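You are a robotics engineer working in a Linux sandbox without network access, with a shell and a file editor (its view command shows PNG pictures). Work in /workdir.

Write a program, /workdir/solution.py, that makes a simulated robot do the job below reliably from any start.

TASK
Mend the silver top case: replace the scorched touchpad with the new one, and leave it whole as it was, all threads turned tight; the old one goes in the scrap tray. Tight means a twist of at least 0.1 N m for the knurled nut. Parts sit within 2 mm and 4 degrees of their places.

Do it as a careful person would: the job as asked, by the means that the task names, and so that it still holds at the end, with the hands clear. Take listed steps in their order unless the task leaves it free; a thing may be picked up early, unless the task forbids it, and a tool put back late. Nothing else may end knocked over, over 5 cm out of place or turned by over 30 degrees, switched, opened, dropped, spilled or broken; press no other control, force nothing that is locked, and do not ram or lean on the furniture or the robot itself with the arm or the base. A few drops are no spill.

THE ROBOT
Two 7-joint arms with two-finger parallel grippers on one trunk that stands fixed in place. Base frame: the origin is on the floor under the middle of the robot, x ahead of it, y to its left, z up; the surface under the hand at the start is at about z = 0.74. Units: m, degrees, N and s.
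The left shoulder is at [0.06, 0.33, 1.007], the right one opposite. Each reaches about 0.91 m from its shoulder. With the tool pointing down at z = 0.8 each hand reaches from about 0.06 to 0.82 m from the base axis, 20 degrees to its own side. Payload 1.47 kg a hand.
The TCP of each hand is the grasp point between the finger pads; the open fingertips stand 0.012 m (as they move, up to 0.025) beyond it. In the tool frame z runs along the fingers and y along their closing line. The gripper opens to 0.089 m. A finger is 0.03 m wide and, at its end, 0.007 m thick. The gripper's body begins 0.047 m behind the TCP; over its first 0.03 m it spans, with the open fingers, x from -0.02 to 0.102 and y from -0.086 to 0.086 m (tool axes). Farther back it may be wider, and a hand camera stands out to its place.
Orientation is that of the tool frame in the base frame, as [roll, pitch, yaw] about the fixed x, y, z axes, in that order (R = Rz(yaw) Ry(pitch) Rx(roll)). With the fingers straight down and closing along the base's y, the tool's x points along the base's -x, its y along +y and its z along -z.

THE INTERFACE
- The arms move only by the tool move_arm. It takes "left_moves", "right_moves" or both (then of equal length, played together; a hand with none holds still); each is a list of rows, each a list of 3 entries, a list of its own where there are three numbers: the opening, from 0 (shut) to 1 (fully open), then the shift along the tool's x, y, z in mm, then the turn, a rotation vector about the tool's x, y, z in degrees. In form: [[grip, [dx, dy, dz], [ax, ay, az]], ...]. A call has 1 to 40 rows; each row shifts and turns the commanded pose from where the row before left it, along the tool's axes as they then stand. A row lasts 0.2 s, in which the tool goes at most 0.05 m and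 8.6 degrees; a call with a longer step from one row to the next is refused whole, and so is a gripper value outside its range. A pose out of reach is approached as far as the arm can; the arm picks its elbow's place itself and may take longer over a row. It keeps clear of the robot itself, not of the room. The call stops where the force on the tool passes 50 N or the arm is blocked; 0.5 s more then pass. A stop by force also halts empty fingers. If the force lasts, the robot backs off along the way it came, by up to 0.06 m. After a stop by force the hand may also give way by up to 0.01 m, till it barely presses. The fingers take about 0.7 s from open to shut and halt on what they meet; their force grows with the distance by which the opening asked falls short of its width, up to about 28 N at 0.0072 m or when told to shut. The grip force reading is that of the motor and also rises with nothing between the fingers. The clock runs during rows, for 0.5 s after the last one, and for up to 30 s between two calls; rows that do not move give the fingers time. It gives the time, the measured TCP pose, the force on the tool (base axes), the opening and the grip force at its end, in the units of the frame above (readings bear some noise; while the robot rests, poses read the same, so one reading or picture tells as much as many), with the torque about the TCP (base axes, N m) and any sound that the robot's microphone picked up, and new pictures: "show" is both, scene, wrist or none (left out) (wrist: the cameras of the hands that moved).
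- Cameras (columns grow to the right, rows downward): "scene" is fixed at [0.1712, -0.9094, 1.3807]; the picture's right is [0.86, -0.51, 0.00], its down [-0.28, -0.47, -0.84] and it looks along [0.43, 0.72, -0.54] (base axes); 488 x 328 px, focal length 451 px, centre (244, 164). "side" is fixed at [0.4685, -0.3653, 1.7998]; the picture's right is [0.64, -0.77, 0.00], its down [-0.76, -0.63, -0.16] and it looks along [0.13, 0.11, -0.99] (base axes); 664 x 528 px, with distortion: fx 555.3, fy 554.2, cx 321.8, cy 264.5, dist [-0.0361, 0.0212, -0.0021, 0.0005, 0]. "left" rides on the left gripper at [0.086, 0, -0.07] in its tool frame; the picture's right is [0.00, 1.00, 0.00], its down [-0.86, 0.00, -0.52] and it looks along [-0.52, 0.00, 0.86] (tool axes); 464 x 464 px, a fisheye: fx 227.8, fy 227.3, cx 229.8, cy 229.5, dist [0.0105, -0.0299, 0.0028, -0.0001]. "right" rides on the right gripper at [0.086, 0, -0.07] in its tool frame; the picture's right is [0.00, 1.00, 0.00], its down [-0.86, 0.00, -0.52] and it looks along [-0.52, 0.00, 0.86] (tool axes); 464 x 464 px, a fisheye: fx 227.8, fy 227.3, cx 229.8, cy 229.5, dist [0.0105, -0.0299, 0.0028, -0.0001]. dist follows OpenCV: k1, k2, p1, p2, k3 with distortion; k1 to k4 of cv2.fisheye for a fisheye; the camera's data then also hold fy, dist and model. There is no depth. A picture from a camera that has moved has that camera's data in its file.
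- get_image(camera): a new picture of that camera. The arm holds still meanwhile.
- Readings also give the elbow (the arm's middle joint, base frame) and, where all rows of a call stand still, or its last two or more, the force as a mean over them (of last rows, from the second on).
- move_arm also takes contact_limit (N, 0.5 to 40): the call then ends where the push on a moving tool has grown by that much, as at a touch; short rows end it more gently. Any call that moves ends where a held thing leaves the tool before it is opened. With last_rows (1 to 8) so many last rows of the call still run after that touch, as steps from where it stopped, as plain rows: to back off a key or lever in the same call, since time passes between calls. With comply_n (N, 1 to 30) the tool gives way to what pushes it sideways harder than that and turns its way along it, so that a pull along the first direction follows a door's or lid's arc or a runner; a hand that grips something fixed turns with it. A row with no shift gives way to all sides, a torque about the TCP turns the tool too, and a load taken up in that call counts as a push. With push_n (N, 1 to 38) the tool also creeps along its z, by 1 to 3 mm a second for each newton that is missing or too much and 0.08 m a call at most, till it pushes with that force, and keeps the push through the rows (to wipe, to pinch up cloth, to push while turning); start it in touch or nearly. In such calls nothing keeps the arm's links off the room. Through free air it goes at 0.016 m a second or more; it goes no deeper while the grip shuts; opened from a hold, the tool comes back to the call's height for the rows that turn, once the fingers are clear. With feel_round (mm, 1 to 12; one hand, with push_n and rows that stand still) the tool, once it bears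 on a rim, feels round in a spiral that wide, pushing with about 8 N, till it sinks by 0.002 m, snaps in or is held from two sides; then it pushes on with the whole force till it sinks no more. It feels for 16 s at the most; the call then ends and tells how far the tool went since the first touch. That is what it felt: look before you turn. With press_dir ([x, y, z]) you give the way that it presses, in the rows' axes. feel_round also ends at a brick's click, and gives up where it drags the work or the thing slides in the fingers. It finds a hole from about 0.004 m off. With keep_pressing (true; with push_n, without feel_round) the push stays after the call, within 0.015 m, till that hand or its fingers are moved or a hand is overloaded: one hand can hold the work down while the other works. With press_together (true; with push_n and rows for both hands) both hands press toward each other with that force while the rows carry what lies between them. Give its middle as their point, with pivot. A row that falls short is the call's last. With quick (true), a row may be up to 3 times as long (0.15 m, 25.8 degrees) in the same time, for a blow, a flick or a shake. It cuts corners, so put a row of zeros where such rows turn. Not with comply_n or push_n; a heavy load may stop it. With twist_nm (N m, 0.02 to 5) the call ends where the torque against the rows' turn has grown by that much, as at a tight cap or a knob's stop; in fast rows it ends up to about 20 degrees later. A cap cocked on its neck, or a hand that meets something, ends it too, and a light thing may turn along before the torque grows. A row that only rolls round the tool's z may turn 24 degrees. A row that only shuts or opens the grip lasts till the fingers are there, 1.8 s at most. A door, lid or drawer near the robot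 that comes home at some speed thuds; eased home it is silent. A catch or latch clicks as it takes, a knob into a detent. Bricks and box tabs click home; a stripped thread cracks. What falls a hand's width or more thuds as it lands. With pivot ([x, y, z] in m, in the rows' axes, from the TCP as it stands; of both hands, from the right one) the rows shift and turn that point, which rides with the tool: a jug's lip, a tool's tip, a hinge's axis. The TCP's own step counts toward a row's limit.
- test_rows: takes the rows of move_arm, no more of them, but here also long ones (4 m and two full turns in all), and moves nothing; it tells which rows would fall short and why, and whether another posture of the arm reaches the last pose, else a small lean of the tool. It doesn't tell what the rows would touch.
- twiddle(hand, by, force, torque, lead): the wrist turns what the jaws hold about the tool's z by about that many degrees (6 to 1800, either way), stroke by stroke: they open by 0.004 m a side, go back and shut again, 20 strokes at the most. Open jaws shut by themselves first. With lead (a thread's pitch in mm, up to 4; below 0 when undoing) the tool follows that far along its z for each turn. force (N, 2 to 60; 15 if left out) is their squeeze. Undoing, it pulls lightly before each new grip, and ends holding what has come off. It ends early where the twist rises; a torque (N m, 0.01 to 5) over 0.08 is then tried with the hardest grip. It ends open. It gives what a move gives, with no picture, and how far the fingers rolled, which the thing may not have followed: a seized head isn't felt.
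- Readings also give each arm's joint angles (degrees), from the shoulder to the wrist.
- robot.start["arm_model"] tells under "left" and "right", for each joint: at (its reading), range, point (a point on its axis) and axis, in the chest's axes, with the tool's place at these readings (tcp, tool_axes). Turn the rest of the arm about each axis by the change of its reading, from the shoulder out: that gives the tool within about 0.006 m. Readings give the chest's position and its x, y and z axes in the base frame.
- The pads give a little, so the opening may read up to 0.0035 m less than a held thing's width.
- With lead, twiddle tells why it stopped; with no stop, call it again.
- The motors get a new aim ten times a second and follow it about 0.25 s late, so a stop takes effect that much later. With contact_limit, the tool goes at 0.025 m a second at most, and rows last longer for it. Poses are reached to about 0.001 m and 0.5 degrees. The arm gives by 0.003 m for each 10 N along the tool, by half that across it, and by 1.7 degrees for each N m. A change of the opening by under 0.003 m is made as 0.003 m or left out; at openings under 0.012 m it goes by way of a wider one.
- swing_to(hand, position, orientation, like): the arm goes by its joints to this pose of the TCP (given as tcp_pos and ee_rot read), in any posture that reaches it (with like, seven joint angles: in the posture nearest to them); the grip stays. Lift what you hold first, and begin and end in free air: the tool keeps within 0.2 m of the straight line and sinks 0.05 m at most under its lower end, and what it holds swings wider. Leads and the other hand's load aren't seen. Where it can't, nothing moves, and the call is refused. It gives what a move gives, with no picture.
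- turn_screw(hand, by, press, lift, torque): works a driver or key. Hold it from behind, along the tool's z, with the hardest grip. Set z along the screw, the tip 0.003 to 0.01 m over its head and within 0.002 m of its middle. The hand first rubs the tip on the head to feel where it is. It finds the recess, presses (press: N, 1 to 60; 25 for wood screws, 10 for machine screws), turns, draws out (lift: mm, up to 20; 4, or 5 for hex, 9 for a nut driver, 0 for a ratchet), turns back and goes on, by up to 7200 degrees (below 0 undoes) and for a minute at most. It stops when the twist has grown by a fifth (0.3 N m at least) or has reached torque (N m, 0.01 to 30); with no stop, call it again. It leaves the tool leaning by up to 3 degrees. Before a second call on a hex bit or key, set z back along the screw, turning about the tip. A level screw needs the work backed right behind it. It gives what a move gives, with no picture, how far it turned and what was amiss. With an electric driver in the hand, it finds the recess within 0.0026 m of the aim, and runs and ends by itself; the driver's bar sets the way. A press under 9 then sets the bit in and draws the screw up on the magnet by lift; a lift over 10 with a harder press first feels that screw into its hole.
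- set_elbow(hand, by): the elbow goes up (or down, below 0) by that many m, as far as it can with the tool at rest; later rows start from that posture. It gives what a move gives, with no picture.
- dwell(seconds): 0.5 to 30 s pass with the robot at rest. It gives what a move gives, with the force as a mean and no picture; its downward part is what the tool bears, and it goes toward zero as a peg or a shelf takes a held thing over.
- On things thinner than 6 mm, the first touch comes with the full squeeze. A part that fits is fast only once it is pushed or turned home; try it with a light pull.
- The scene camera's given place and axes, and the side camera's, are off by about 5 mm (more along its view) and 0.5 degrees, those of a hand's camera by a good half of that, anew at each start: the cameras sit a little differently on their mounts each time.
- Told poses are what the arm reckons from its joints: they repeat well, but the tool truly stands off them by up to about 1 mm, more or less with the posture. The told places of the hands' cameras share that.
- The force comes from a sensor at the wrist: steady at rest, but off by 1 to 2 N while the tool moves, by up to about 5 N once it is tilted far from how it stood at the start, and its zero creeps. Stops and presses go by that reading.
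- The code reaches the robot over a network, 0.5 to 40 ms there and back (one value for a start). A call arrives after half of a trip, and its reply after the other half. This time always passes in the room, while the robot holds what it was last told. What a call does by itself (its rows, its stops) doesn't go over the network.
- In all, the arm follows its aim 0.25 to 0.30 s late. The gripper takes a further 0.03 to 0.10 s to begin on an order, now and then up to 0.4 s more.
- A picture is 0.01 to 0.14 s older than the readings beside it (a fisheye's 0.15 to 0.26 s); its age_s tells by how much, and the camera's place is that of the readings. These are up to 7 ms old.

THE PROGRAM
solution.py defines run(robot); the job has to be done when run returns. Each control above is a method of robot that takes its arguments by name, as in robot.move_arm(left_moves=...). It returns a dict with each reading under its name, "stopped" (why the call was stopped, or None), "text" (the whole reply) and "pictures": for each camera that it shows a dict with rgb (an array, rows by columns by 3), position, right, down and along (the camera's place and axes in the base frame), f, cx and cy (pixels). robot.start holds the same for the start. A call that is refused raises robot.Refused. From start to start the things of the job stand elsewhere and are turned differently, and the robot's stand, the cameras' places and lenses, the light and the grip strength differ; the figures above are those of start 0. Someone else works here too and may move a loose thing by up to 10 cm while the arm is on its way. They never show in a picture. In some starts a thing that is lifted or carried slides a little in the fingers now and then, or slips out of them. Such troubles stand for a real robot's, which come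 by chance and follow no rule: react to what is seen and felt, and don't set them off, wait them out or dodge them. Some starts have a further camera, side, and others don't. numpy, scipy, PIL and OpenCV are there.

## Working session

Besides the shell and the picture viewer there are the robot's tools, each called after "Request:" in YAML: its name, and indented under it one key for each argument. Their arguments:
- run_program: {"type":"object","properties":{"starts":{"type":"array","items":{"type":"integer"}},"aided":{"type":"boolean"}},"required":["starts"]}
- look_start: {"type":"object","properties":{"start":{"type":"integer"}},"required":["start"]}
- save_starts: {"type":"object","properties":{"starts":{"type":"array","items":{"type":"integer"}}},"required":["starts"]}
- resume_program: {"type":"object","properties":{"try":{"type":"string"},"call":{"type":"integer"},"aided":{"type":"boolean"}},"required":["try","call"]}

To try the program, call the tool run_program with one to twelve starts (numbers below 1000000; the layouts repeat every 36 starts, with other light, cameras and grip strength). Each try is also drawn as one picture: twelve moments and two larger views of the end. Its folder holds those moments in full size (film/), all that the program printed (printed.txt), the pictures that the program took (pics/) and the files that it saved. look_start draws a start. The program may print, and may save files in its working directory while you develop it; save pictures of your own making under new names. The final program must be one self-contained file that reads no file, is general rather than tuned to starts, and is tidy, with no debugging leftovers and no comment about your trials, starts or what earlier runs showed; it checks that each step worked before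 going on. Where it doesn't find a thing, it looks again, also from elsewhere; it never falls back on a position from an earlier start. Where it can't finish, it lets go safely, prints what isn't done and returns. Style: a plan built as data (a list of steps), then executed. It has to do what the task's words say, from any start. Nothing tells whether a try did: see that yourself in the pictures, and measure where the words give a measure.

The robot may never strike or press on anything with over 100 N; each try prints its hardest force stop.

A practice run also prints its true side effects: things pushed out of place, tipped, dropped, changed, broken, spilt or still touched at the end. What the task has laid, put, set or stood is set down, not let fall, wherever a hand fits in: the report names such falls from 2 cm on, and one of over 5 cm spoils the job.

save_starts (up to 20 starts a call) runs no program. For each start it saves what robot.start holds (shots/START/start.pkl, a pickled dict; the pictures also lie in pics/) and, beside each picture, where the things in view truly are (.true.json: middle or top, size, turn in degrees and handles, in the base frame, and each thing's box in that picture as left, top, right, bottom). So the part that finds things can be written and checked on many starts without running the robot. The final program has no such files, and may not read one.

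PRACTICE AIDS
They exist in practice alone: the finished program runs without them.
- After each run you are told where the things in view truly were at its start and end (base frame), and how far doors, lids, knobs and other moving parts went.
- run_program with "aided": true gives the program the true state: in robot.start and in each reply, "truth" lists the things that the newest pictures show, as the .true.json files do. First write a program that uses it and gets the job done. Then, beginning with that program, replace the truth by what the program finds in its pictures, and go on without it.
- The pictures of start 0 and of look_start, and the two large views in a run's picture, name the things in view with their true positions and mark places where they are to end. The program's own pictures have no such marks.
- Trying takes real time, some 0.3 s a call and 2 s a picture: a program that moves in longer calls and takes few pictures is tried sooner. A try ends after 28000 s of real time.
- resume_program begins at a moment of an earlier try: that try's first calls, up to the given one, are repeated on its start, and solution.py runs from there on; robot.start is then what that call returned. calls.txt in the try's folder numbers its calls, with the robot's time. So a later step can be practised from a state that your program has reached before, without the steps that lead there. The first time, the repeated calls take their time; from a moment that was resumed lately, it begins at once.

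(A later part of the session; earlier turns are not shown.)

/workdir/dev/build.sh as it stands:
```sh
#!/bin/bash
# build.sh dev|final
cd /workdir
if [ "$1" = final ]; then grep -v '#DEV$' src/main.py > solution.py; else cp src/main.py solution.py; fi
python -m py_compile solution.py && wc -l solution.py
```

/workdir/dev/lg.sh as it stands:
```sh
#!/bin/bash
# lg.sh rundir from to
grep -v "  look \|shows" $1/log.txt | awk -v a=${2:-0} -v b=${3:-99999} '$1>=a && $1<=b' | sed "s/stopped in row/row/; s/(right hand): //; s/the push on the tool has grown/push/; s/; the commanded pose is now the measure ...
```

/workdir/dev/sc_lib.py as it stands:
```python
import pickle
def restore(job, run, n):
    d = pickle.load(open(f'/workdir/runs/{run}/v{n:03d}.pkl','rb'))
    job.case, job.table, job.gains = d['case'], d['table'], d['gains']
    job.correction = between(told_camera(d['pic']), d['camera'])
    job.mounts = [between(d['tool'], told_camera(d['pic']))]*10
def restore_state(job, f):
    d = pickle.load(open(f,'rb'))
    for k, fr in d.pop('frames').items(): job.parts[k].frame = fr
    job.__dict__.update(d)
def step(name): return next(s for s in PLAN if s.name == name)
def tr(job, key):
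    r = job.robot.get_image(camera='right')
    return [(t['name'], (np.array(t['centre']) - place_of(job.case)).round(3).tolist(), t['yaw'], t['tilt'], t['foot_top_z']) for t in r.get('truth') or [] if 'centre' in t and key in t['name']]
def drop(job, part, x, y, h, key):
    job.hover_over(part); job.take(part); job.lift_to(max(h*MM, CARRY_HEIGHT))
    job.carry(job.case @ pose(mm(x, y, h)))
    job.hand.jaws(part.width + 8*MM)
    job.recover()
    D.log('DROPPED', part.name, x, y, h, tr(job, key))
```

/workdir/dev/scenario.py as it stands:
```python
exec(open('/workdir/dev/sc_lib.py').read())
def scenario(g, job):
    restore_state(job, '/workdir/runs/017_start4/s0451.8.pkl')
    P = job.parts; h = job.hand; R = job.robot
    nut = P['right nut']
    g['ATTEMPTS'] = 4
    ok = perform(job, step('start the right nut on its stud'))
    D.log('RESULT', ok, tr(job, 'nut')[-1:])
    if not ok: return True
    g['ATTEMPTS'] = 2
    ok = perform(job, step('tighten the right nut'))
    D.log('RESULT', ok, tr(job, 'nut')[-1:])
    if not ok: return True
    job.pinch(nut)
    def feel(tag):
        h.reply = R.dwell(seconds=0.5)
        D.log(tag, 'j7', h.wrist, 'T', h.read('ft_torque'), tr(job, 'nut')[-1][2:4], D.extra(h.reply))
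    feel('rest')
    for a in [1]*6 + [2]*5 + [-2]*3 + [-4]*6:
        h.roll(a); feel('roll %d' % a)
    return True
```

```bash
cd /workdir; sed -n '820,$p' src/main.py
```

```text
            raise Trouble(f"the {self.held.name} doesn't come free")

    def carry(self, *frames):
        for frame in frames:
            tool = leaned_into_reach(frame @ np.linalg.inv(self.in_hand))
            self.hand.travel(raised(tool, frame[2, 3] - self.held.lowest(tool @ self.in_hand)))

    def measure_held(self):
        """Sees how the held part sits in the fingers; gives its pose."""
        part, view = self.held, self.look()
        expected = view.tool @ self.in_hand
        guesses = [expected]
        if part.kind == "bracket":
            guesses += [squared(frame, expected, 180) for frame in spot_brackets(view, place_of(expected), 0.07)]
        for guess in guesses:
            frame = fit([view], part.held_outlines, guess, part.held_spread, 6 * MM)
            shares = agreement(view, part.held_outlines, frame)
            D.log('   held', part.name, 'in case', D.six(between(self.case, frame)), 'slid', D.six(between(expected, frame)), shares.round(2))  #DEV
            if shares.min() > 0.3 and shares.mean() > 0.6:
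                self.in_hand = between(view.tool, frame)
                return frame
        raise Trouble(f"the {part.name} doesn't sit right in the fingers")

    def line_up(self, target):
        """Brings the held part to the target, by what the camera sees of it. It comes from above each time,
        as the arm follows very short moves poorly."""
        self.carry(target)
        for gain in (1.0, 0.6, 0.6):
            frame = self.measure_held()
            aside, above = self.held.offsets(frame, target)
            if aside < 0.4 * MM and np.abs(above).max() < 1.5 * MM:
                return
            error = between(frame, target)
            aim = frame @ pose(gain * place_of(error), gain * turn_of(error)) @ between(frame, self.hand.aim)
            self.hand.play([between(self.hand.aim, raised(aim, 4 * MM)), between(raised(aim, 4 * MM), aim)])

    def let_go(self):
        part, self.held = self.held, None
        part.frame = squared(self.held_frame(), self.case, part.symmetry)
        self.hand.jaws(part.width + 8 * MM)

    def set_down(self, floor):
        """Lowers the held part till it touches what lies at about that height, and lets go."""
        fall = self.held.lowest(self.held_frame()) - floor - 4 * MM
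        if not (self.hand.lift(-fall, stride=3 * MM, contact_limit=4) or self.hand.feel_down(16 * MM)):
            raise Trouble(f"nothing bears the {self.held.name}")
        self.let_go()

    def park(self):
        """Sets the held part down at its place of rest."""
        rest = self.case @ self.held.rest
        height = CARRY_HEIGHT if apart(self.held_frame(), rest) < 0.12 else TRAY_RIM
        self.lift_to(height)
        self.carry(raised(rest, height - self.held.rest[2, 3]))
        self.set_down(rest[2, 3])

    def seat(self):
        """Lowers the held part into its place, and lets go once it is seen to be past its lip."""
        part, hand = self.held, self.hand
        seat = self.case @ part.seat
        for shift in SEATING_SHIFTS:
            self.lift_to(part.seat[2, 3] + part.lip + CLEARANCE)
            self.line_up(raised(seat @ pose(mm(*shift, 0)), part.lip + CLEARANCE))
            hand.feel_down(part.lip + 2 * CLEARANCE, force=4)
            if part.kind == "nut":
                hand.lift(-2 * MM, stride=MM)
                hand.roll(WRIST_LIMIT - hand.wrist)
            part.frame = self.measure_held()
            if part.is_at(seat, 3 * MM, part.lip - 0.9 * MM):
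                self.let_go()
                return
        raise Trouble(f"the {part.name} doesn't go into its place")

    def strokes(self, nut, count, direction):
        """Turns the pinched nut by long strokes of the wrist, following its thread. Ends holding it."""
        hand = self.hand
        guards = {"twist_nm": TIGHT_TORQUE / 2} if direction > 0 else {}
        for _ in range(count):
            hand.jaws(nut.width + 7 * MM)
            hand.roll(-direction * WRIST_LIMIT - hand.wrist)
            hand.grasp(nut.width)
            if hand.roll(direction * 2 * WRIST_LIMIT, **guards):
                return
            hand.lift(-direction * STROKE_LEAD)

    def recover(self):
        """After trouble: sets down whatever is held, and raises the open hand."""
        hand, setbacks = self.hand, (Trouble, self.robot.Refused)
        with suppress(*setbacks):
            if self.held and hand.held_width:
                self.park()
        with suppress(*setbacks):
            if self.held and hand.held_width:
                hand.feel_down(0.06)
        with suppress(*setbacks):
            if part := self.held:
                self.let_go()
                part.frame = level((*place_of(part.frame)[:2], self.case[2, 3]), heading_of(part.frame))
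            elif hand.opening == 0:
                hand.jaws(hand.width + 8 * MM)
            hand.lift(0.03)


# ------------------------------------------------------------------ the steps and their goals
# Those that take a part begin with the open fingers over it.

class Job(Worker):
    def clear_left_hand(self):
        left = Hand(self.robot, "left")
        left.travel(pose((0.33, 0.38, 1.05), turn_of(left.aim)))

    def locate_case(self):
        for sight in self.sweep(pose((np.mean(SEARCH_X), SHOULDER[1], 0)), (0.2, 0.11)):
            self.case = spot_case(*sight)
            if self.case is not None:
                D.log('   case', D.six(self.case))  #DEV
                return
        raise Trouble("the top case is nowhere to be seen")

    def view_bracket(self):
        """Views of the seated bracket from all sides, each with the pose that it shows."""
        sights = []
        for heading, back in [(-90, 0.03), (180, 0.03), (90, 0.03), (180, 0.075), (-90, 0.06)]:
            view = self.look_from(self.case @ downward((0, 0, 0.056), heading) @ pose((-back, 0, 0)))
            rows = [row for row in spot_brackets(view, apply(self.case, mm(0, 0, 6)), 0.07) if apart(row, self.case) < 0.02]
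            sights += [(view, squared(row, self.case, 180)) for row in rows[:1]]
        if len(sights) < 4:
            self.locate_case()
            raise Trouble("the bracket isn't in sight")
        return zip(*sights)

    def feel_floor(self):
        """The height of the case's floor, felt with the shut fingers."""
        self.hand.jaws(0.0)
        self.fly(self.case @ self.nuts[0].rest @ downward((0, 0, 0.04), -90))
        if not self.hand.feel_down(0.03):
            raise Trouble("the case's floor wasn't felt")
        floor = self.look().tool[2, 3] - finger_reach(0.0)
        self.hand.lift(0.03)
        self.hand.jaws(self.nuts[0].width + 8 * MM)
        return floor

    def calibrate(self):
        """Finds the camera's colour cast by the silver case, and how it really sits by the bracket."""
        self.correction = np.eye(4)
        views, frames = self.view_bracket()
        palm_rest = np.vstack([apply(self.case, patch(mm(0, y, 0), 0.02, 0.015)) for y in (-110, 110)])
        grey = np.nanmean([[view.mean(layer, palm_rest) for layer in "rgb"] for view in views], axis=0)
        self.gains = self.gains * grey.mean() / grey
        floor = self.feel_floor()
        guess = level((*np.mean(frames, axis=0)[:2, 3], floor + COLLAR_TOP), heading_of(frames[0]))
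        correction, bracket = adjust_camera(views, frames, guess)
        if not all(self.parts["bracket"].shows_in(view, bracket) for view in views):
            raise Trouble("the views of the bracket don't agree")
        self.correction, self.case, self.table = correction, raised(bracket, -COLLAR_TOP), floor - FLOOR_ABOVE_TABLE
        for part in (*self.nuts, self.parts["bracket"], self.parts["scorched touchpad"]):
            part.frame = self.case @ part.seat

    def is_parked(self, part):
        return part.is_at(self.case @ part.rest, 12 * MM, 2.5 * MM)

    def is_seated(self, part):
        return part.is_at(self.case @ part.seat, 3 * MM, 1.7 * MM)

    def is_on_stud(self, nut):
        return nut.is_at(self.case @ nut.seat, 3.5 * MM, nut.lip - 0.5 * MM)

    def is_tight(self, nut):
        return nut.tight and nut.is_at(self.case @ nut.seat, 3.5 * MM, 1.2 * MM)

    def is_in_tray(self, pad):
        self.find_tray()
        corners = apply(between(self.tray, pad.frame), pad.corners)
        D.log('   in tray', (corners / MM).round(0).tolist())  #DEV
        return (np.abs(corners[:, :2]) < TRAY_HALF + 3 * MM).all() and corners[:, 2].max() < TRAY_FLOOR + 6 * MM

    def move_aside(self, part):
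        if part.kind == "nut":
            part.grip = raised(part.grip, 3.7 * MM)     # above the bracket's end, if that is beside it
        self.take(part)
        self.park()

    def unscrew(self, nut):
        if not self.is_on_stud(nut):
            return self.move_aside(nut)
        rise = self.case[2, 3] + THREAD_TOP - nut.frame[2, 3]
        in_hand = self.pinch(nut)
        self.strokes(nut, max(math.ceil(rise / STROKE_LEAD), 1), -1)
        for _ in range(4):
            if not self.hand.lift(3 * MM, stride=MM, contact_limit=4):
                self.held, self.in_hand = nut, in_hand
                return self.park()
            self.strokes(nut, 1, -1)
        raise Trouble(f"the {nut.name} doesn't come off")

    def scrap(self, pad):
        """Carries the pad low, and along a lane that is clear of the studs and nuts, to the tray."""
        self.hover_over(pad)
        self.take(pad)
        if between(self.case, pad.frame)[1, 3] < 0.1:
            self.lift_to(CARRY_HEIGHT)
            self.carry(*(self.case @ pose((LANE_X, y, CARRY_HEIGHT)) for y in (0.01, 0.11)))
        self.lift_to(TRAY_RIM)
        above = raised(self.tray, TRAY_RIM + FLOOR_ABOVE_TABLE)
        if apart(above, self.held_frame()) > 0.15:
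            self.carry(above @ pose((0, -0.13, 0)))
        self.carry(above)
        self.set_down(self.table + TRAY_FLOOR)

    def fit_pad(self, pad):
        self.measure_case()
        self.hover_over(pad)
        self.take(pad)
        self.lift_to(CARRY_HEIGHT + MM)
        if between(self.case, pad.frame)[1, 3] < -0.15:
            self.carry(self.case @ pose((LANE_X, -0.17, CARRY_HEIGHT + MM)))
        self.carry(self.case @ pose((LANE_X, -0.01, CARRY_HEIGHT)), self.case @ raised(pad.seat, 10 * MM))
        self.seat()

    def fit_bracket(self, bracket):
        if not self.is_parked(bracket):
            return self.move_aside(bracket)
        self.measure_case()
        self.hover_over(bracket)
        self.take(bracket)
        self.seat()

    def start_nut(self, nut):
        if not self.is_parked(nut):
            return self.move_aside(nut)
        self.take(nut)
        self.seat()

    def tighten(self, nut):
        """Runs the nut down by long strokes, and leaves the last turns to the robot's own feel."""
        if not self.is_on_stud(nut):
            return self.start_nut(nut)
        seat = self.case @ nut.seat
        fall = nut.frame[2, 3] - seat[2, 3] - 0.5 * MM
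        self.pinch(nut)
        self.strokes(nut, int(fall / STROKE_LEAD), 1)
        nut.tight = any(self.hand.twist_tight(THREAD_PITCH, TIGHT_TORQUE) for _ in range(2))
        nut.frame = seat

    def withdraw(self):
        self.fly(leaned_into_reach(raised(self.hand.aim, 0.15)))


@dataclass
class Step:
    """Work on a part that goes on till its goal is seen; or, with no part, work that checks itself."""
    name: str
    work: Callable
    part: str = None
    goal: Callable = None

    def attempt(self, job):
        """Tells whether the step is done."""
        if self.part is None:
            self.work(job)
            return True
        part = job.parts[self.part]
        job.hover_over(part)
        if self.goal(job, part):
            return True
        self.work(job, part)
        return False


PLAN = [
    Step("move the left hand aside", Job.clear_left_hand),
    Step("find the top case", Job.locate_case),
    Step("calibrate the camera", Job.calibrate),
    Step("take off the right nut", Job.unscrew, "right nut", Job.is_parked),
    Step("take off the left nut", Job.unscrew, "left nut", Job.is_parked),
    Step("take off the bracket", Job.move_aside, "bracket", Job.is_parked),
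    Step("put the scorched touchpad in the scrap tray", Job.scrap, "scorched touchpad", Job.is_in_tray),
    Step("fit the new touchpad", Job.fit_pad, "new touchpad", Job.is_seated),
    Step("fit the bracket", Job.fit_bracket, "bracket", Job.is_seated),
    Step("start the right nut on its stud", Job.start_nut, "right nut", Job.is_on_stud),
    Step("start the left nut on its stud", Job.start_nut, "left nut", Job.is_on_stud),
    Step("tighten the right nut", Job.tighten, "right nut", Job.is_tight),
    Step("tighten the left nut", Job.tighten, "left nut", Job.is_tight),
    Step("take the hand away", Job.withdraw),
]
ATTEMPTS = 12


def perform(job, step):
    for _ in range(ATTEMPTS):
        D.step(job, step.name, _)  #DEV
        try:
            if step.attempt(job):
                return True
        except (Trouble, job.robot.Refused, np.linalg.LinAlgError) as trouble:
            print(f"{step.name}: {trouble}")
            D.log('TROUBLE', step.name, trouble)  #DEV
            job.recover()
    return False


def run(robot):
    job = Job(robot)
    if D.begin(globals(), job): return  #DEV
    for index, step in enumerate(PLAN):
        if not perform(job, step):
            job.recover()
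            print("Not done:", "; ".join(step.name for step in PLAN[index:]))
            return
    print("Done: the new touchpad is fitted, both nuts are tight and the scorched touchpad is in the scrap tray.")
```

```bash
cd /workdir; mv dev/scenario.py dev/scenario_019.py; dev/build.sh dev; cat dev/dv.py; ls runs/019_start4 | head -80; nproc
```

```text
1129 solution.py
import sys; sys.path.insert(0,'/workdir/dev'); sys.path.insert(0,'/workdir/src')
from off import sheet, pickle, glob
import main as V
from main import *
import hooks
from hooks import six
hooks.log=lambda *a:None
def lv(run,n):
    f=f'/workdir/runs/{run}/v{n:03d}.pkl'; d=pickle.load(open(f,'rb')); v=View(d['pic'],d['camera'],d['tool'],d['w'],d['gains']); v.d=d; v.name=f'{run} {n}'; return v
def truth(v,key): return [(t['centre'],t['yaw'],t['tilt'],t['foot_top_z']) for t in v.d['truth'] or [] if 'centre' in t and key in t['name']]
def draw(v,items=(),sc=1,crop=None,at=None):
    im=cv2.resize(np.ascontiguousarray(v.lens['rgb'][:,:,::-1]),None,fx=sc,fy=sc,interpolation=cv2.INTER_CUBIC); allp=[]
    for outlines,T in items:
        for o in outlines:
            for p in v.project(apply(T,o.points)):
                allp.append(p); cv2.circle(im,tuple(((p+0.5)*sc*16-8).round().astype(int).tolist()),14,(255,0,255),-1,cv2.LINE_AA,4)
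    if crop:
        c=np.clip(v.project(np.array(at)) if at is not None else np.mean(allp,0) if allp else np.array([230,200]),crop/2,464-crop/2); x,y=((c-crop/2)*sc).astype(int); im=im[y:y+int(crop*sc),x:x+int(crop*sc)].copy()
    cv2.putText(im,v.name,(4,14),0,0.45,(0,255,255),1); return im
calls.txt
film
film.png
log.txt
pics
printed.txt
s0665.7.pkl
s0683.0.pkl
s0712.2.pkl
s0724.1.pkl
s0820.0.pkl
solution.py
v001.pkl
v002.pkl
v003.pkl
v004.pkl
v005.pkl
v006.pkl
v007.pkl
v008.pkl
v009.pkl
v010.pkl
v011.pkl
v012.pkl
v013.pkl
v014.pkl
2
```

Request:
run_program:
  starts: [100,101,102,103]
  aided: true

```text
start 100: the program ran to its end; ended at 692 s after 494 calls; force stops 0; side effects: none; picture: runs/020_start100/film.png
truly, at the start (base frame, m): new touchpad middle [0.635, -0.502, 0.746], turned 160.0 degrees; touchpad bracket middle [0.504, -0.25, 0.756], turned -90.0 degrees; knurled nut middle [0.504, -0.18, 0.758], turned -90.0 degrees; knurled nut middle [0.504, -0.32, 0.758], turned -90.0 degrees; scorched touchpad middle [0.52, -0.25, 0.753], turned -90.0 degrees; scrap tray top [0.64, 0.06, 0.744], turned -90.0 degrees; pink foam rest middle [0.515, -0.525, 0.745], turned -90.0 degrees; silver top case middle [0.59, -0.25, 0.752], turned -90.0 degrees; scrap tray middle [0.64, 0.06, 0.752], turned -90.0 degrees; touchpad leaflet middle [0.855, -0.306, 0.873], turned -94.0 degrees
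truly, at the end (base frame, m): new touchpad middle [0.52, -0.25, 0.753], turned -90.0 degrees; touchpad bracket middle [0.505, -0.25, 0.756], turned -91.0 degrees; knurled nut middle [0.504, -0.18, 0.758], turned 94.0 degrees; knurled nut middle [0.505, -0.32, 0.758], turned 168.0 degrees; scorched touchpad middle [0.64, 0.063, 0.75], turned -89.0 degrees; scrap tray top [0.64, 0.06, 0.744], turned -90.0 degrees; silver top case middle [0.59, -0.25, 0.752], turned -90.0 degrees; scrap tray middle [0.64, 0.06, 0.752], turned -90.0 degrees; touchpad leaflet middle [0.855, -0.306, 0.873], turned -94.0 degrees; pink foam rest middle [0.515, -0.525, 0.745], turned -90.0 degrees
Done: the new touchpad is fitted, both nuts are tight and the scorched touchpad is in the scrap tray.

start 101: the program ran to its end; ended at 729 s after 536 calls; force stops 0; side effects: none; picture: runs/020_start101/film.png
truly, at the start (base frame, m): new touchpad middle [0.479, -0.571, 0.752], turned -121.0 degrees; touchpad bracket middle [0.554, -0.3, 0.756], turned -90.0 degrees; knurled nut middle [0.554, -0.23, 0.758], turned -90.0 degrees; knurled nut middle [0.554, -0.37, 0.758], turned -90.0 degrees; scorched touchpad middle [0.57, -0.3, 0.753], turned -90.0 degrees; scrap tray top [0.69, 0.01, 0.744], turned -90.0 degrees; scrap tray middle [0.69, 0.01, 0.752], turned -90.0 degrees; pink foam rest middle [0.48, -0.498, 0.745], turned -87.0 degrees; silver top case middle [0.64, -0.3, 0.752], turned -90.0 degrees
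truly, at the end (base frame, m): new touchpad middle [0.57, -0.3, 0.753], turned -90.0 degrees; touchpad bracket middle [0.553, -0.3, 0.756], turned -90.0 degrees; knurled nut middle [0.554, -0.23, 0.758], turned 114.0 degrees; knurled nut middle [0.554, -0.37, 0.758], turned 140.0 degrees; scorched touchpad middle [0.691, 0.012, 0.75], turned -90.0 degrees; scrap tray top [0.69, 0.01, 0.744], turned -90.0 degrees; silver top case middle [0.64, -0.3, 0.752], turned -90.0 degrees; scrap tray middle [0.69, 0.01, 0.752], turned -90.0 degrees; pink foam rest middle [0.479, -0.497, 0.745], turned -86.0 degrees; touchpad leaflet middle [0.892, -0.269, 0.873], turned -91.0 degrees
Done: the new touchpad is fitted, both nuts are tight and the scorched touchpad is in the scrap tray.

start 102: the program ran to its end; ended at 733 s after 528 calls; force stops 0; side effects: none; picture: runs/020_start102/film.png
truly, at the start (base frame, m): new touchpad middle [0.389, -0.616, 0.746], turned -15.0 degrees; touchpad bracket middle [0.504, -0.4, 0.756], turned -90.0 degrees; knurled nut middle [0.504, -0.33, 0.758], turned -90.0 degrees; knurled nut middle [0.504, -0.47, 0.758], turned -90.0 degrees; scorched touchpad middle [0.52, -0.4, 0.753], turned -90.0 degrees; scrap tray top [0.64, -0.09, 0.744], turned -90.0 degrees; scrap tray middle [0.64, -0.09, 0.752], turned -90.0 degrees
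truly, at the end (base frame, m): new touchpad middle [0.52, -0.401, 0.753], turned -90.0 degrees; touchpad bracket middle [0.504, -0.4, 0.756], turned -91.0 degrees; knurled nut middle [0.504, -0.331, 0.758], turned -168.0 degrees; knurled nut middle [0.504, -0.471, 0.758], turned 157.0 degrees; scorched touchpad middle [0.639, -0.086, 0.75], turned -89.0 degrees; scrap tray top [0.64, -0.09, 0.744], turned -90.0 degrees; silver top case middle [0.59, -0.401, 0.752], turned -90.0 degrees; scrap tray middle [0.64, -0.09, 0.752], turned -90.0 degrees; touchpad leaflet middle [0.849, -0.359, 0.873], turned -97.0 degrees; pink foam rest middle [0.515, -0.675, 0.745], turned -90.0 degrees
Done: the new touchpad is fitted, both nuts are tight and the scorched touchpad is in the scrap tray.

start 103: the program ran to its end; ended at 724 s after 513 calls; force stops 0; side effects: none; picture: runs/020_start103/film.png
truly, at the start (base frame, m): new touchpad middle [0.509, -0.568, 0.754], turned 157.0 degrees; touchpad bracket middle [0.554, -0.3, 0.756], turned -90.0 degrees; knurled nut middle [0.554, -0.23, 0.758], turned -90.0 degrees; knurled nut middle [0.554, -0.37, 0.758], turned -90.0 degrees; scorched touchpad middle [0.57, -0.3, 0.753], turned -90.0 degrees; scrap tray top [0.69, 0.01, 0.744], turned -90.0 degrees; scrap tray middle [0.69, 0.01, 0.752], turned -90.0 degrees; pink foam rest middle [0.527, -0.617, 0.745], turned -103.0 degrees; silver top case middle [0.64, -0.3, 0.752], turned -90.0 degrees
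truly, at the end (base frame, m): new touchpad middle [0.57, -0.301, 0.753], turned -90.0 degrees; touchpad bracket middle [0.554, -0.3, 0.756], turned -90.0 degrees; knurled nut middle [0.555, -0.231, 0.758], turned 111.0 degrees; knurled nut middle [0.555, -0.371, 0.758], turned 88.0 degrees; scorched touchpad middle [0.688, 0.013, 0.75], turned -89.0 degrees; scrap tray top [0.69, 0.01, 0.744], turned -90.0 degrees; silver top case middle [0.641, -0.301, 0.752], turned -90.0 degrees; scrap tray middle [0.69, 0.01, 0.752], turned -90.0 degrees; touchpad leaflet middle [0.893, -0.351, 0.873], turned -85.0 degrees; pink foam rest middle [0.526, -0.617, 0.745], turned -103.0 degrees
fit the new touchpad: the part slipped out of the fingers
Done: the new touchpad is fitted, both nuts are tight and the scorched touchpad is in the scrap tray.
```

```bash
cd /workdir; dev/lg.sh runs/020_start103 | grep -v "mv " | cut -c1-200
```

```text
 0.0 STEP move the left hand aside 0
 0.0 drift [-0.5 0.9 0. ]
 0.0 STEP find the top case 0
 10.2 drift [-0.2 0.6 1.7]
 11.2 case [550.70 -299.50 747.00 0.00 0.00 -0.04]
 11.2 STEP calibrate the camera 0
 28.0 drift [ 1.04 -0.3 0.5 ]
 38.3 calib [ 2.14 -1.24 1.23 -0.06 0.26 0.11 0.65 -1.08 0. -0. -0. 0.1 ] [554.38 -299.68 750.88 -0.00 0.00 0.04] [0.35, 0.29, 0.32, 0.45, 0.33]
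 38.3 STEP take off the right nut 0
 41.2 drift [-0.75 -0.56 -0.52]
 43.0 FOUND right nut [554.32 -369.57 751.61 -0.00 -0.00 -0.00] in case [-0.11 -69.90 4.73 0.00 -0.00 -0.04] [([0.554, -0.23, 0.758], -90.0, 0), ([0.554, -0.37, 0.758], -90.0, 0)] lean 0
 43.0 is_at right nut 45.1 [4.73]
 43.0 is_at right nut 0.11 [-0.77]
 43.8 drift [0.88 1.17 0.89]
 137.8 STEP take off the right nut 1
 139.5 drift [ 1.08 -0.02 -0.1 ]
 141.5 drift [-0.99 -0.78 -0.64]
 143.3 FOUND right nut [554.43 -414.95 746.71 -0.00 -0.00 -0.00] in case [-0.04 -115.27 -0.17 0.00 -0.00 -0.04] [([0.553, -0.23, 0.758], -90.0, 0), ([0.554, -0.415, 0.752], 112.0, 0)] lean 0
 143.3 is_at right nut 0.27 [-0.17]
 143.3 STEP take off the left nut 0
 144.8 drift [-1.38 0.58 0.12]
 146.9 drift [-1.45 -0.47 0.04]
 148.6 FOUND left nut [553.77 -229.65 752.38 0.00 -0.00 0.00] in case [-0.56 70.03 5.50 0.00 -0.00 -0.04] [([0.553, -0.23, 0.758], -90.0, 0), ([0.554, -0.415, 0.752], 112.0, 0)] lean 0
 148.6 is_at left nut 44.97 [5.5]
 148.6 is_at left nut 0.56 [0.]
 230.3 drift [-1.29 0.18 1.12]
 234.4 STEP take off the left nut 1
 236.4 drift [ 0.96 -0.05 -0.1 ]
 238.4 drift [-0.9 -0.01 0.72]
 240.2 FOUND left nut [552.83 -185.51 746.39 -0.00 -0.00 -0.00] in case [-1.46 114.17 -0.49 0.00 -0.00 -0.04] [([0.553, -0.186, 0.752], 134.0, 0), ([0.554, -0.415, 0.752], 112.0, 0)] lean 0
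 240.2 is_at left nut 1.46 [-0.49]
 240.2 STEP take off the bracket 0
 241.8 drift [2.48 0.58 0.22]
 246.0 FOUND bracket [552.97 -300.39 750.88 0.24 -0.00 0.04] in case [-1.42 -0.71 3.99 0.24 -0.00 -0.01] [([0.553, -0.301, 0.756], -90.0, 0)] lean 0
 246.0 is_at bracket 89.43 [0.7 1.29 0.7 1.29]
 246.8 drift [ 0.72 -0.04 -0.65]
 252.1 drift [ 0.2 0.81 -0.38]
 255.7 STEP take off the bracket 1
 257.3 drift [0.64 0.64 0.8 ]
 259.4 drift [-0.86 0.64 -0.43]
 261.1 FOUND bracket [641.98 -297.93 750.23 0.39 0.00 0.72] in case [87.60 1.68 3.35 0.39 0.00 0.68] [([0.642, -0.298, 0.755], -89.0, 0)] lean 0
 261.1 is_at bracket 1.69 [-0.13 0.83 -0.13 0.83]
 261.1 STEP put the scorched touchpad in the scrap tray 0
 264.1 drift [-0.51 -1.02 -0.13]
 266.1 FOUND scorched touchpad [569.31 -299.97 746.69 0.16 -0.68 0.04] in case [14.93 -0.31 -0.19 0.16 -0.68 -0.00] [([0.569, -0.301, 0.753], -90.0, 0)] lean 0
 268.1 drift [-4.59 0.3 -0.18]
 269.1 tray [692.19 12.40 739.88 0.00 0.00 0.00]
 269.1 in tray [[-152.0, -362.0, 6.0], [-152.0, -262.0, 7.0], [-94.0, -362.0, 7.0], [-94.0, -262.0, 7.0]]
 271.4 drift [ 3.83 -0.22 0.18]
 275.2 FOUND scorched touchpad [569.46 -299.85 746.61 0.33 -0.66 -0.03] in case [15.08 -0.18 -0.27 0.33 -0.66 -0.08] [([0.569, -0.301, 0.753], -90.0, 0)] lean 0
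 282.6 drift [-1.9 -0.26 0.02]
 285.1 drift [-1.39 1.8 0.52]
 286.5 drift [-3.31 0.1 0.31]
 291.8 STEP put the scorched touchpad in the scrap tray 1
 294.3 drift [-0.61 1.37 0.22]
 297.2 drift [-1.09 -0.33 0.05]
 299.0 FOUND scorched touchpad [688.30 13.39 744.23 0.31 -0.16 0.96] in case [134.16 312.97 -2.65 0.31 -0.16 0.92] [([0.688, 0.013, 0.75], -89.0, 0)] lean 0
 302.0 drift [ 2.7 -1. -0.78]
 303.0 tray [689.00 13.00 739.88 0.00 0.00 0.00]
 303.0 in tray [[-29.0, -50.0, 4.0], [-31.0, 50.0, 5.0], [29.0, -49.0, 4.0], [27.0, 51.0, 5.0]]
 303.0 STEP fit the new touchpad 0
 319.8 FOUND new touchpad [444.48 -568.15 739.93 -0.04 -0.50 -118.65] in case [-110.11 -268.39 -6.95 -0.04 -0.50 -118.69] [([0.444, -0.568, 0.746], 151.0, 0)] lean 0
 319.8 is_at new touchpad 367.84 [-7.36 -6.77 -7.12 -6.53]
 323.4 drift [ 0.1 -0.92 0.42]
 324.4 collar [553.71 -370.15 746.88 -0.00 -0.00 0.04] [1.]
 325.8 drift [-0.29 -0.82 -0.98]
 326.8 collar [553.50 -230.13 746.88 -0.00 -0.00 0.04] [1.]
 326.8 case [553.60 -300.14 746.88 0.00 0.00 0.09] 0.1400192051298025
 330.4 drift [0.33 0.69 0.82]
 334.1 FOUND new touchpad [444.73 -568.03 740.17 -0.17 -0.55 -118.56] in case [-109.27 -267.74 -6.71 -0.17 -0.55 -118.64] [([0.444, -0.568, 0.746], 151.0, 0)] lean 0
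 343.0 TROUBLE fit the new touchpad the part slipped out of the fingers
 345.0 STEP fit the new touchpad 1
 345.7 drift [0.2 1.08 0.12]
 348.0 drift [-0.58 -0.53 -0.46]
 349.8 FOUND new touchpad [559.32 -488.61 749.50 9.85 1.79 -23.91] in case [5.43 -188.48 2.62 9.85 1.79 -23.99] [([0.559, -0.49, 0.756], -114.0, 10)] lean 0
 349.8 is_at new touchpad 205.17 [-3.47 12.5 -7.27 8.7 ]
 352.4 collar [553.91 -370.04 746.88 0.00 -0.00 0.09] [1.]
 354.9 collar [553.73 -230.01 746.88 0.00 -0.00 0.09] [1.]
 354.9 case [553.82 -300.02 746.88 0.00 0.00 0.07] 0.1400288187172689
 360.7 FOUND new touchpad [559.50 -488.57 749.64 9.84 1.78 -23.92] in case [5.44 -188.56 2.76 9.84 1.77 -23.99] [([0.559, -0.49, 0.756], -114.0, 10)] lean 0
 372.5 held new touchpad in case [16.03 -0.02 6.16 -0.13 -0.08 0.18] slid [-0.17 0.13 -0.36 0.04 0.00 0.11] [1.]
 376.2 held new touchpad in case [16.25 0.02 -0.30 0.33 -0.12 0.05] slid [-0.04 0.08 -0.21 0.37 0.00 -0.12] [1.]
 376.2 is_at new touchpad 0.3 [-0.65 -0.07 -0.53 0.05]
 377.2 STEP fit the new touchpad 2
 380.9 drift [ 0.79 0.79 -0.62]
 382.7 FOUND new touchpad [570.18 -299.82 746.80 0.64 -0.69 0.02] in case [16.36 0.18 -0.08 0.64 -0.69 -0.06] [([0.57, -0.3, 0.753], -90.0, 0)] lean 0
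 382.7 is_at new touchpad 0.4 [-0.99 0.12 -0.29 0.82]
 382.7 STEP fit the bracket 0
 383.9 drift [-0.4 -1.06 0.47]
 385.8 drift [ 0.68 -0. 0.74]
 387.7 FOUND bracket [641.91 -297.59 750.95 1.20 0.01 0.74] in case [88.09 2.32 4.07 1.20 0.01 0.66] [([0.642, -0.299, 0.755], -89.0, 0)] lean 0
 387.7 is_at bracket 88.9 [-1.4 1.54 -1.4 1.54]
 387.7 is_at bracket 2.34 [-0.4 2.54 -0.4 2.54]
 393.8 drift [ 0.04 1.01 -0.48]
 397.6 STEP fit the bracket 1
 403.8 FOUND bracket [641.40 -299.43 750.37 0.58 -0.00 -0.17] in case [87.58 0.49 3.49 0.58 -0.00 -0.24] [([0.641, -0.3, 0.755], -90.0, 0)] lean 0
 403.8 is_at bracket 87.87 [-1.22 0.2 -1.22 0.2 ]
 403.8 is_at bracket 0.71 [-0.22 1.2 -0.22 1.2 ]
 405.3 drift [-0.82 -0.58 -0.58]
 406.3 collar [554.03 -370.24 746.88 0.00 -0.00 0.07] [1.]
 408.7 collar [553.48 -230.15 746.88 0.00 -0.00 0.07] [1.]
 408.7 case [553.76 -300.20 746.88 0.00 0.00 0.22] 0.1400921113682156
 409.9 drift [ 0.44 1.06 -0.08]
 411.8 drift [-0.36 -1.06 0.8 ]
 413.6 FOUND bracket [641.52 -299.56 750.63 0.85 -0.00 -0.13] in case [87.77 0.29 3.75 0.85 -0.00 -0.35] [([0.641, -0.3, 0.755], -90.0, 0)] lean 0
 414.5 drift [ 0.24 0.65 -0.7 ]
 421.0 held bracket in case [0.04 -0.59 15.16 -0.22 -0.08 -0.32] slid [0.00 -0.60 -0.12 -0.43 0.00 -0.36] [1. 1. 1. 1. 1. 1.]
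 423.0 held bracket in case [-0.03 0.30 16.30 -0.25 -0.11 -0.32] slid [-0.02 -0.00 0.03 -0.02 -0.00 0.00] [1. 1. 1. 1. 1. 1.]
 425.1 held bracket in case [-0.38 0.26 14.93 -0.29 -0.08 0.19] slid [-0.01 0.00 -0.01 -0.01 -0.00 0.02] [1. 1. 1. 1. 1. 1.]
 430.6 held bracket in case [0.01 -0.10 4.19 0.35 0.31 0.29] slid [-0.04 -0.01 0.02 0.08 -0.00 0.08] [1. 1. 1. 1. 1. 1.]
 430.6 is_at bracket 0.37 [-0.23 0.61 -0.23 0.61]
 431.7 STEP fit the bracket 2
 438.0 FOUND bracket [553.80 -300.22 751.49 0.79 0.00 0.56] in case [0.05 -0.02 4.61 0.79 0.00 0.34] [([0.553, -0.301, 0.756], -90.0, 0)] lean 0
 438.0 is_at bracket 0.46 [-0.36 1.58 -0.36 1.58]
 438.0 STEP start the right nut on its stud 0
 441.4 drift [ 0.01 -1.03 0.24]
 443.4 FOUND right nut [553.87 -415.31 746.25 -0.00 0.00 -0.00] in case [-0.33 -115.11 -0.63 -0.00 0.00 -0.22] [([0.552, -0.186, 0.752], 134.0, 0), ([0.554, -0.416, 0.752], 112.0, 0)] lean 0
 443.4 is_at right nut 45.11 [-6.13]
 443.4 is_at right nut 0.33 [-0.63]
 449.8 drift [-0.33 0.69 0.92]
 450.8 held right nut in case [-0.86 -70.37 16.12 -0.28 -0.07 -0.09] slid [-0.19 -0.85 -0.00 0.00 0.00 -0.00] [0.58 1. ]
 452.8 held right nut in case [0.38 -69.74 15.65 0.22 -0.13 -0.10] slid [0.05 -0.12 -0.00 0.00 0.00 -0.00] [0.58 1. ]
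 460.0 held right nut in case [1.41 -69.27 9.50 0.24 -0.43 115.95] slid [-0.12 -0.53 -0.00 0.00 0.00 -0.00] [1. 1.]
 460.0 is_at right nut 1.41 [4.]
 461.0 STEP start the right nut on its stud 1
 468.4 drift [-0.59 0.21 -1.1 ]
 472.3 FOUND right nut [554.88 -369.57 756.25 -0.00 0.00 -0.00] in case [0.86 -69.38 9.37 -0.00 0.00 -0.22] [([0.553, -0.186, 0.752], 134.0, 0), ([0.555, -0.37, 0.762], -135.0, 0)] lean 0
 472.3 is_at right nut 0.86 [3.87]
 472.3 STEP start the left nut on its stud 0
 473.5 drift [ 0.97 -0.69 -0.09]
 477.3 FOUND left nut [553.13 -185.52 746.64 -0.00 -0.00 -0.00] in case [-0.18 114.67 -0.24 -0.00 -0.00 -0.22] [([0.553, -0.186, 0.752], 134.0, 0), ([0.555, -0.37, 0.762], -135.0, 0)] lean 0
 477.3 is_at left nut 44.67 [-5.74]
 477.3 is_at left nut 0.33 [-0.24]
 478.1 drift [-0.13 0.62 1.06]
 483.7 drift [-0.48 -0.4 -0.88]
 484.7 held left nut in case [-0.88 68.90 14.88 -0.06 -0.06 -0.30] slid [-0.53 -0.85 -0.00 0.00 -0.00 -0.00] [0.67 1. ]
 486.7 held left nut in case [0.03 70.06 15.78 -0.06 -0.05 0.22] slid [0.23 -0.14 -0.00 0.00 -0.00 -0.00] [0.73 1. ]
 493.7 held left nut in case [1.42 71.61 8.23 -0.07 -0.10 131.68] slid [0.04 -0.44 -0.00 0.00 0.00 -0.00] [1. 1.]
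 493.7 is_at left nut 1.61 [2.73]
 494.7 STEP start the left nut on its stud 1
 505.5 FOUND left nut [553.71 -229.35 756.27 0.00 -0.00 -0.00] in case [0.23 70.84 9.39 0.00 -0.00 -0.22] [([0.553, -0.23, 0.762], -93.0, 0), ([0.554, -0.37, 0.762], -135.0, 0)] lean 0
 505.5 is_at left nut 0.84 [3.89]
 505.5 STEP tighten the right nut 0
 507.3 drift [-0.28 0.07 0.95]
 511.3 FOUND right nut [553.81 -369.55 756.38 0.00 -0.00 -0.00] in case [-0.21 -69.35 9.50 0.00 -0.00 -0.22] [([0.553, -0.23, 0.762], -93.0, 0), ([0.554, -0.37, 0.762], -135.0, 0)] lean 0
 511.3 is_at right nut 0.65 [4.]
 607.1 twiddle the twist at the wrist rose to the torque asked for fingers rolled: 372.0 | strokes: 5 | stopped: the twist at the wrist rose to the torque asked for [554.40 -369.70 781.00 -164.50 72.2
 607.1 STEP tighten the right nut 1
 615.9 FOUND right nut [553.85 -369.32 751.92 0.00 -0.00 -0.00] in case [-0.17 -69.12 5.03 0.00 -0.00 -0.22] [([0.553, -0.23, 0.762], -93.0, 0), ([0.553, -0.37, 0.758], 88.0, 0)] lean 0
 615.9 is_at right nut 0.88 [-0.47]
 615.9 STEP tighten the left nut 0
 616.9 drift [-0.81 0.35 0.23]
 618.9 drift [ 0.85 0.02 -0.64]
 620.6 FOUND left nut [553.56 -229.22 756.67 0.00 -0.00 -0.00] in case [0.08 70.97 9.79 0.00 -0.00 -0.22] [([0.553, -0.23, 0.762], -93.0, 0), ([0.553, -0.37, 0.758], 88.0, 0)] lean 0
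 620.6 is_at left nut 0.97 [4.29]
 715.5 twiddle the twist at the wrist rose to the torque asked for fingers rolled: 406.0 | strokes: 5 | stopped: the twist at the wrist rose to the torque asked for [554.70 -229.90 780.80 172.24 50.53
 715.5 STEP tighten the left nut 1
 722.0 FOUND left nut [554.75 -229.92 752.13 0.00 -0.00 -0.00] in case [1.27 70.27 5.25 0.00 -0.00 -0.22] [([0.555, -0.231, 0.758], 111.0, 0), ([0.555, -0.371, 0.758], 88.0, 0)] lean 0
 722.0 is_at left nut 1.27 [-0.25]
 722.0 STEP take the hand away 0
```

View /workdir/runs/020_start103/film.png

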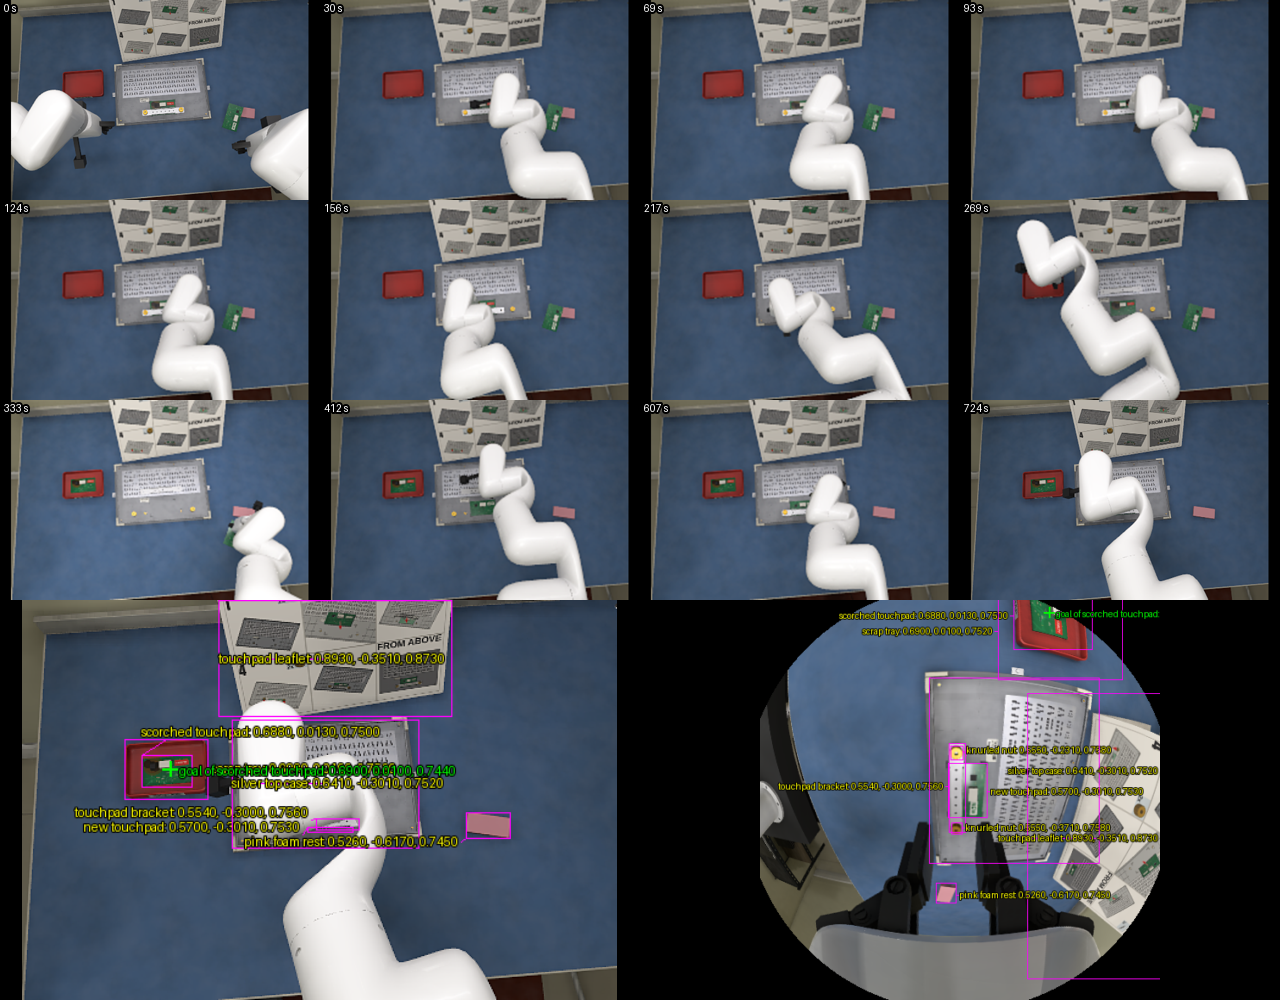

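```bash
cd /workdir; cat runs/019_start4/log.txt | cut -c1-220 | head -90; tail -8 runs/020_start103/calls.txt | cut -c1-200; ls runs/020_start103/s*.pkl | tail -4
```

```text
 665.7 STEP start the right nut on its stud 0
 668.5      look 1 j7 -99.5
 668.5       shows right nut [605.35 -418.50 728.59 0.00 0.00 -0.00] [0.71 0.08]
 668.5       body [604.95 -415.99 752.37 68.18 -10.95 18.99] 69 0.47
 671.5      look 2 j7 -91.7
 671.5       shows right nut [605.17 -414.31 742.41 -0.00 -0.00 -0.29] [0.71 0.  ]
 671.5       shows right nut [605.81 -397.42 768.81 -0.00 0.00 -0.29] [0.67 0.  ]
 671.5       body [604.83 -415.18 755.13 -87.17 0.44 -0.17] 87 0.41
 671.5    FOUND right nut [604.83 -415.18 745.90 0.00 0.00 -0.39] in case [0.40 -115.65 -0.78 0.00 0.00 -0.37] [([0.604, -0.185, 0.752], 137.0, 0), ([0.605, -0.415, 0.756], 0.0, 90)] lean 87
 671.5    is_at right nut 45.65 [-6.28]
 671.5    is_at right nut 0.65 [-0.78]
 679.5       drift [-0.32  0.93 -0.17]
 682.0         mv 17 {'contact_limit': 2.0} F [-0.1 -0.3  0. ] T [0.11, -0.02, -0.02] w 0.0172 z 0.7748 j7 -126.5 stopped in row 3 (right hand): the force on the tool changed by as much as was asked; the commanded pose n
 683.0 STEP start the right nut on its stud 1
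 685.7       drift [-0.68 -0.72 -0.  ]
 686.7      look 3 j7 -98.1
 686.7       shows right nut [604.07 -424.46 748.05 0.00 -0.00 0.00] [1. 1.]
 689.7      look 4 j7 -92.1
 689.7       shows right nut [603.93 -424.77 746.54 -0.00 0.00 0.00] [0.88 1.  ]
 689.7    FOUND right nut [603.93 -424.77 746.54 -0.00 0.00 0.00] in case [-0.50 -125.24 -0.13 -0.00 0.00 0.02] [([0.604, -0.185, 0.752], 137.0, 0), ([0.604, -0.425, 0.752], -45.0, 180)] lean 0
 689.7    is_at right nut 55.24 [-5.63]
 689.7    is_at right nut 10.24 [-0.13]
 690.5       drift [ 0.97  0.27 -0.14]
 696.2       drift [-0.54 -1.17  0.23]
 697.3      look 5 j7 -85.5
 697.3    held right nut in case [-0.58 -70.69 15.41 0.04 0.02 -0.01] slid [-0.20 -0.40 -0.00 0.00 0.00 -0.00] [0.5  0.75]
 699.3      look 6 j7 -85.4
 699.3    held right nut in case [0.47 -69.57 15.72 0.03 0.03 0.01] slid [-0.08 -0.17 -0.00 0.00 0.00 -0.00] [0.5  0.75]
 701.4      look 7 j7 -85.4
 701.4    held right nut in case [0.26 -69.58 15.62 0.03 0.03 0.01] slid [-0.01 0.09 -0.00 0.00 0.00 -0.00] [0.5  0.75]
 705.7         mv 14 {'contact_limit': 4} F [-0.1  0.2 -0.1] T [-0.03, -0.02, 0.0] w 0.0172 z 0.7805 j7 -85.1 stopped in row 14 (right hand): the force on the tool changed by as much as was asked; the commanded pose now 
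 706.9         mv 3 {} F [-2.2  0.3  3.7] T [-0.03, 0.0, -0.01] w 0.0172 z 0.7805 j7 -85.1 
 709.6         mv 11 {} F [-2.1  0.2  4.9] T [-0.08, 0.02, 0.02] w 0.0172 z 0.7803 j7 131.5 
 710.6      look 8 j7 131.6
 710.6    held right nut in case [1.60 -70.31 5.29 0.04 -0.24 119.24] slid [0.31 -0.41 -0.00 0.00 0.00 -0.00] [1. 1.]
 710.6    is_at right nut 1.6 [-0.21]
 712.2 STEP start the right nut on its stud 2
 720.2       drift [ 0.97  0.6  -0.7 ]
 721.2      look 9 j7 -96.4
 721.2       shows right nut [605.40 -369.44 751.95 -0.00 0.00 0.00] [1. 1.]
 724.1      look 10 j7 -88.8
 724.1       shows right nut [605.28 -369.41 752.08 -0.00 0.00 0.00] [0.79 1.  ]
 724.1    FOUND right nut [605.28 -369.41 752.08 -0.00 0.00 0.00] in case [0.83 -69.88 5.41 -0.00 0.00 0.02] [([0.604, -0.185, 0.752], 137.0, 0), ([0.605, -0.37, 0.758], 75.0, 180)] lean 0
 724.1    is_at right nut 0.83 [-0.09]
 724.1 RESULT True [('knurled nut', [0.001, -0.07, 0.011], 75.0, 180, [0.753, 0.764])]
 724.1 STEP tighten the right nut 0
 726.2      look 11 j7 -96.4
 726.2       shows right nut [605.50 -369.35 751.56 0.00 -0.00 0.00] [1. 1.]
 727.2       drift [-0.5  -0.75 -0.06]
 729.0      look 12 j7 -88.8
 729.0       shows right nut [605.33 -369.22 752.44 -0.00 0.00 0.00] [0.79 1.  ]
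 729.0    FOUND right nut [605.33 -369.22 752.44 -0.00 0.00 0.00] in case [0.88 -69.69 5.77 -0.00 0.00 0.02] [([0.604, -0.185, 0.752], 137.0, 0), ([0.605, -0.37, 0.758], 75.0, 180)] lean 0
 729.0    is_at right nut 0.88 [0.27]
 729.8       drift [0.47 0.72 0.36]
 772.3 twiddle None fingers rolled: 720.0 | strokes: 5 [603.70 -368.60 780.30 -127.01 127.45 0.33]
 820.0 twiddle None fingers rolled: 720.0 | strokes: 6 [603.20 -369.90 779.80 126.40 -127.95 -1.11]
 820.0 STEP tighten the right nut 1
 825.9       drift [0.48 0.43 0.93]
 826.9      look 13 j7 -96.3
 826.9       shows right nut [603.24 -369.39 751.12 0.00 0.00 0.00] [1. 1.]
 828.0       drift [-0.14 -1.01 -0.32]
 829.8      look 14 j7 -88.6
 829.8       shows right nut [603.17 -369.31 751.66 -0.00 0.00 0.00] [0.75 1.  ]
 829.8    FOUND right nut [603.17 -369.31 751.66 -0.00 0.00 0.00] in case [-1.27 -69.78 4.98 -0.00 0.00 0.02] [([0.604, -0.185, 0.752], 137.0, 0), ([0.603, -0.369, 0.758], 71.0, 180)] lean 0
 829.8    is_at right nut 1.27 [-0.52]
 874.2 twiddle None fingers rolled: 720.0 | strokes: 5 [603.60 -369.20 780.00 126.98 -126.98 -0.44]
 922.8 twiddle None fingers rolled: 720.0 | strokes: 6 [603.40 -369.10 780.00 125.73 -127.72 -1.00]
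 922.8 RESULT False [('knurled nut', [-0.001, -0.071, 0.011], 72.0, 180, [0.753, 0.764])]
506 718.3 s move_arm
507 719.3 s dwell
508 719.3 s get_image
509 720.3 s move_arm
510 721.0 s move_arm
511 722.0 s dwell
512 722.0 s get_image
513 723.6 s move_arm
runs/020_start103/s0607.1.pkl
runs/020_start103/s0615.9.pkl
runs/020_start103/s0715.5.pkl
runs/020_start103/s0722.0.pkl
```

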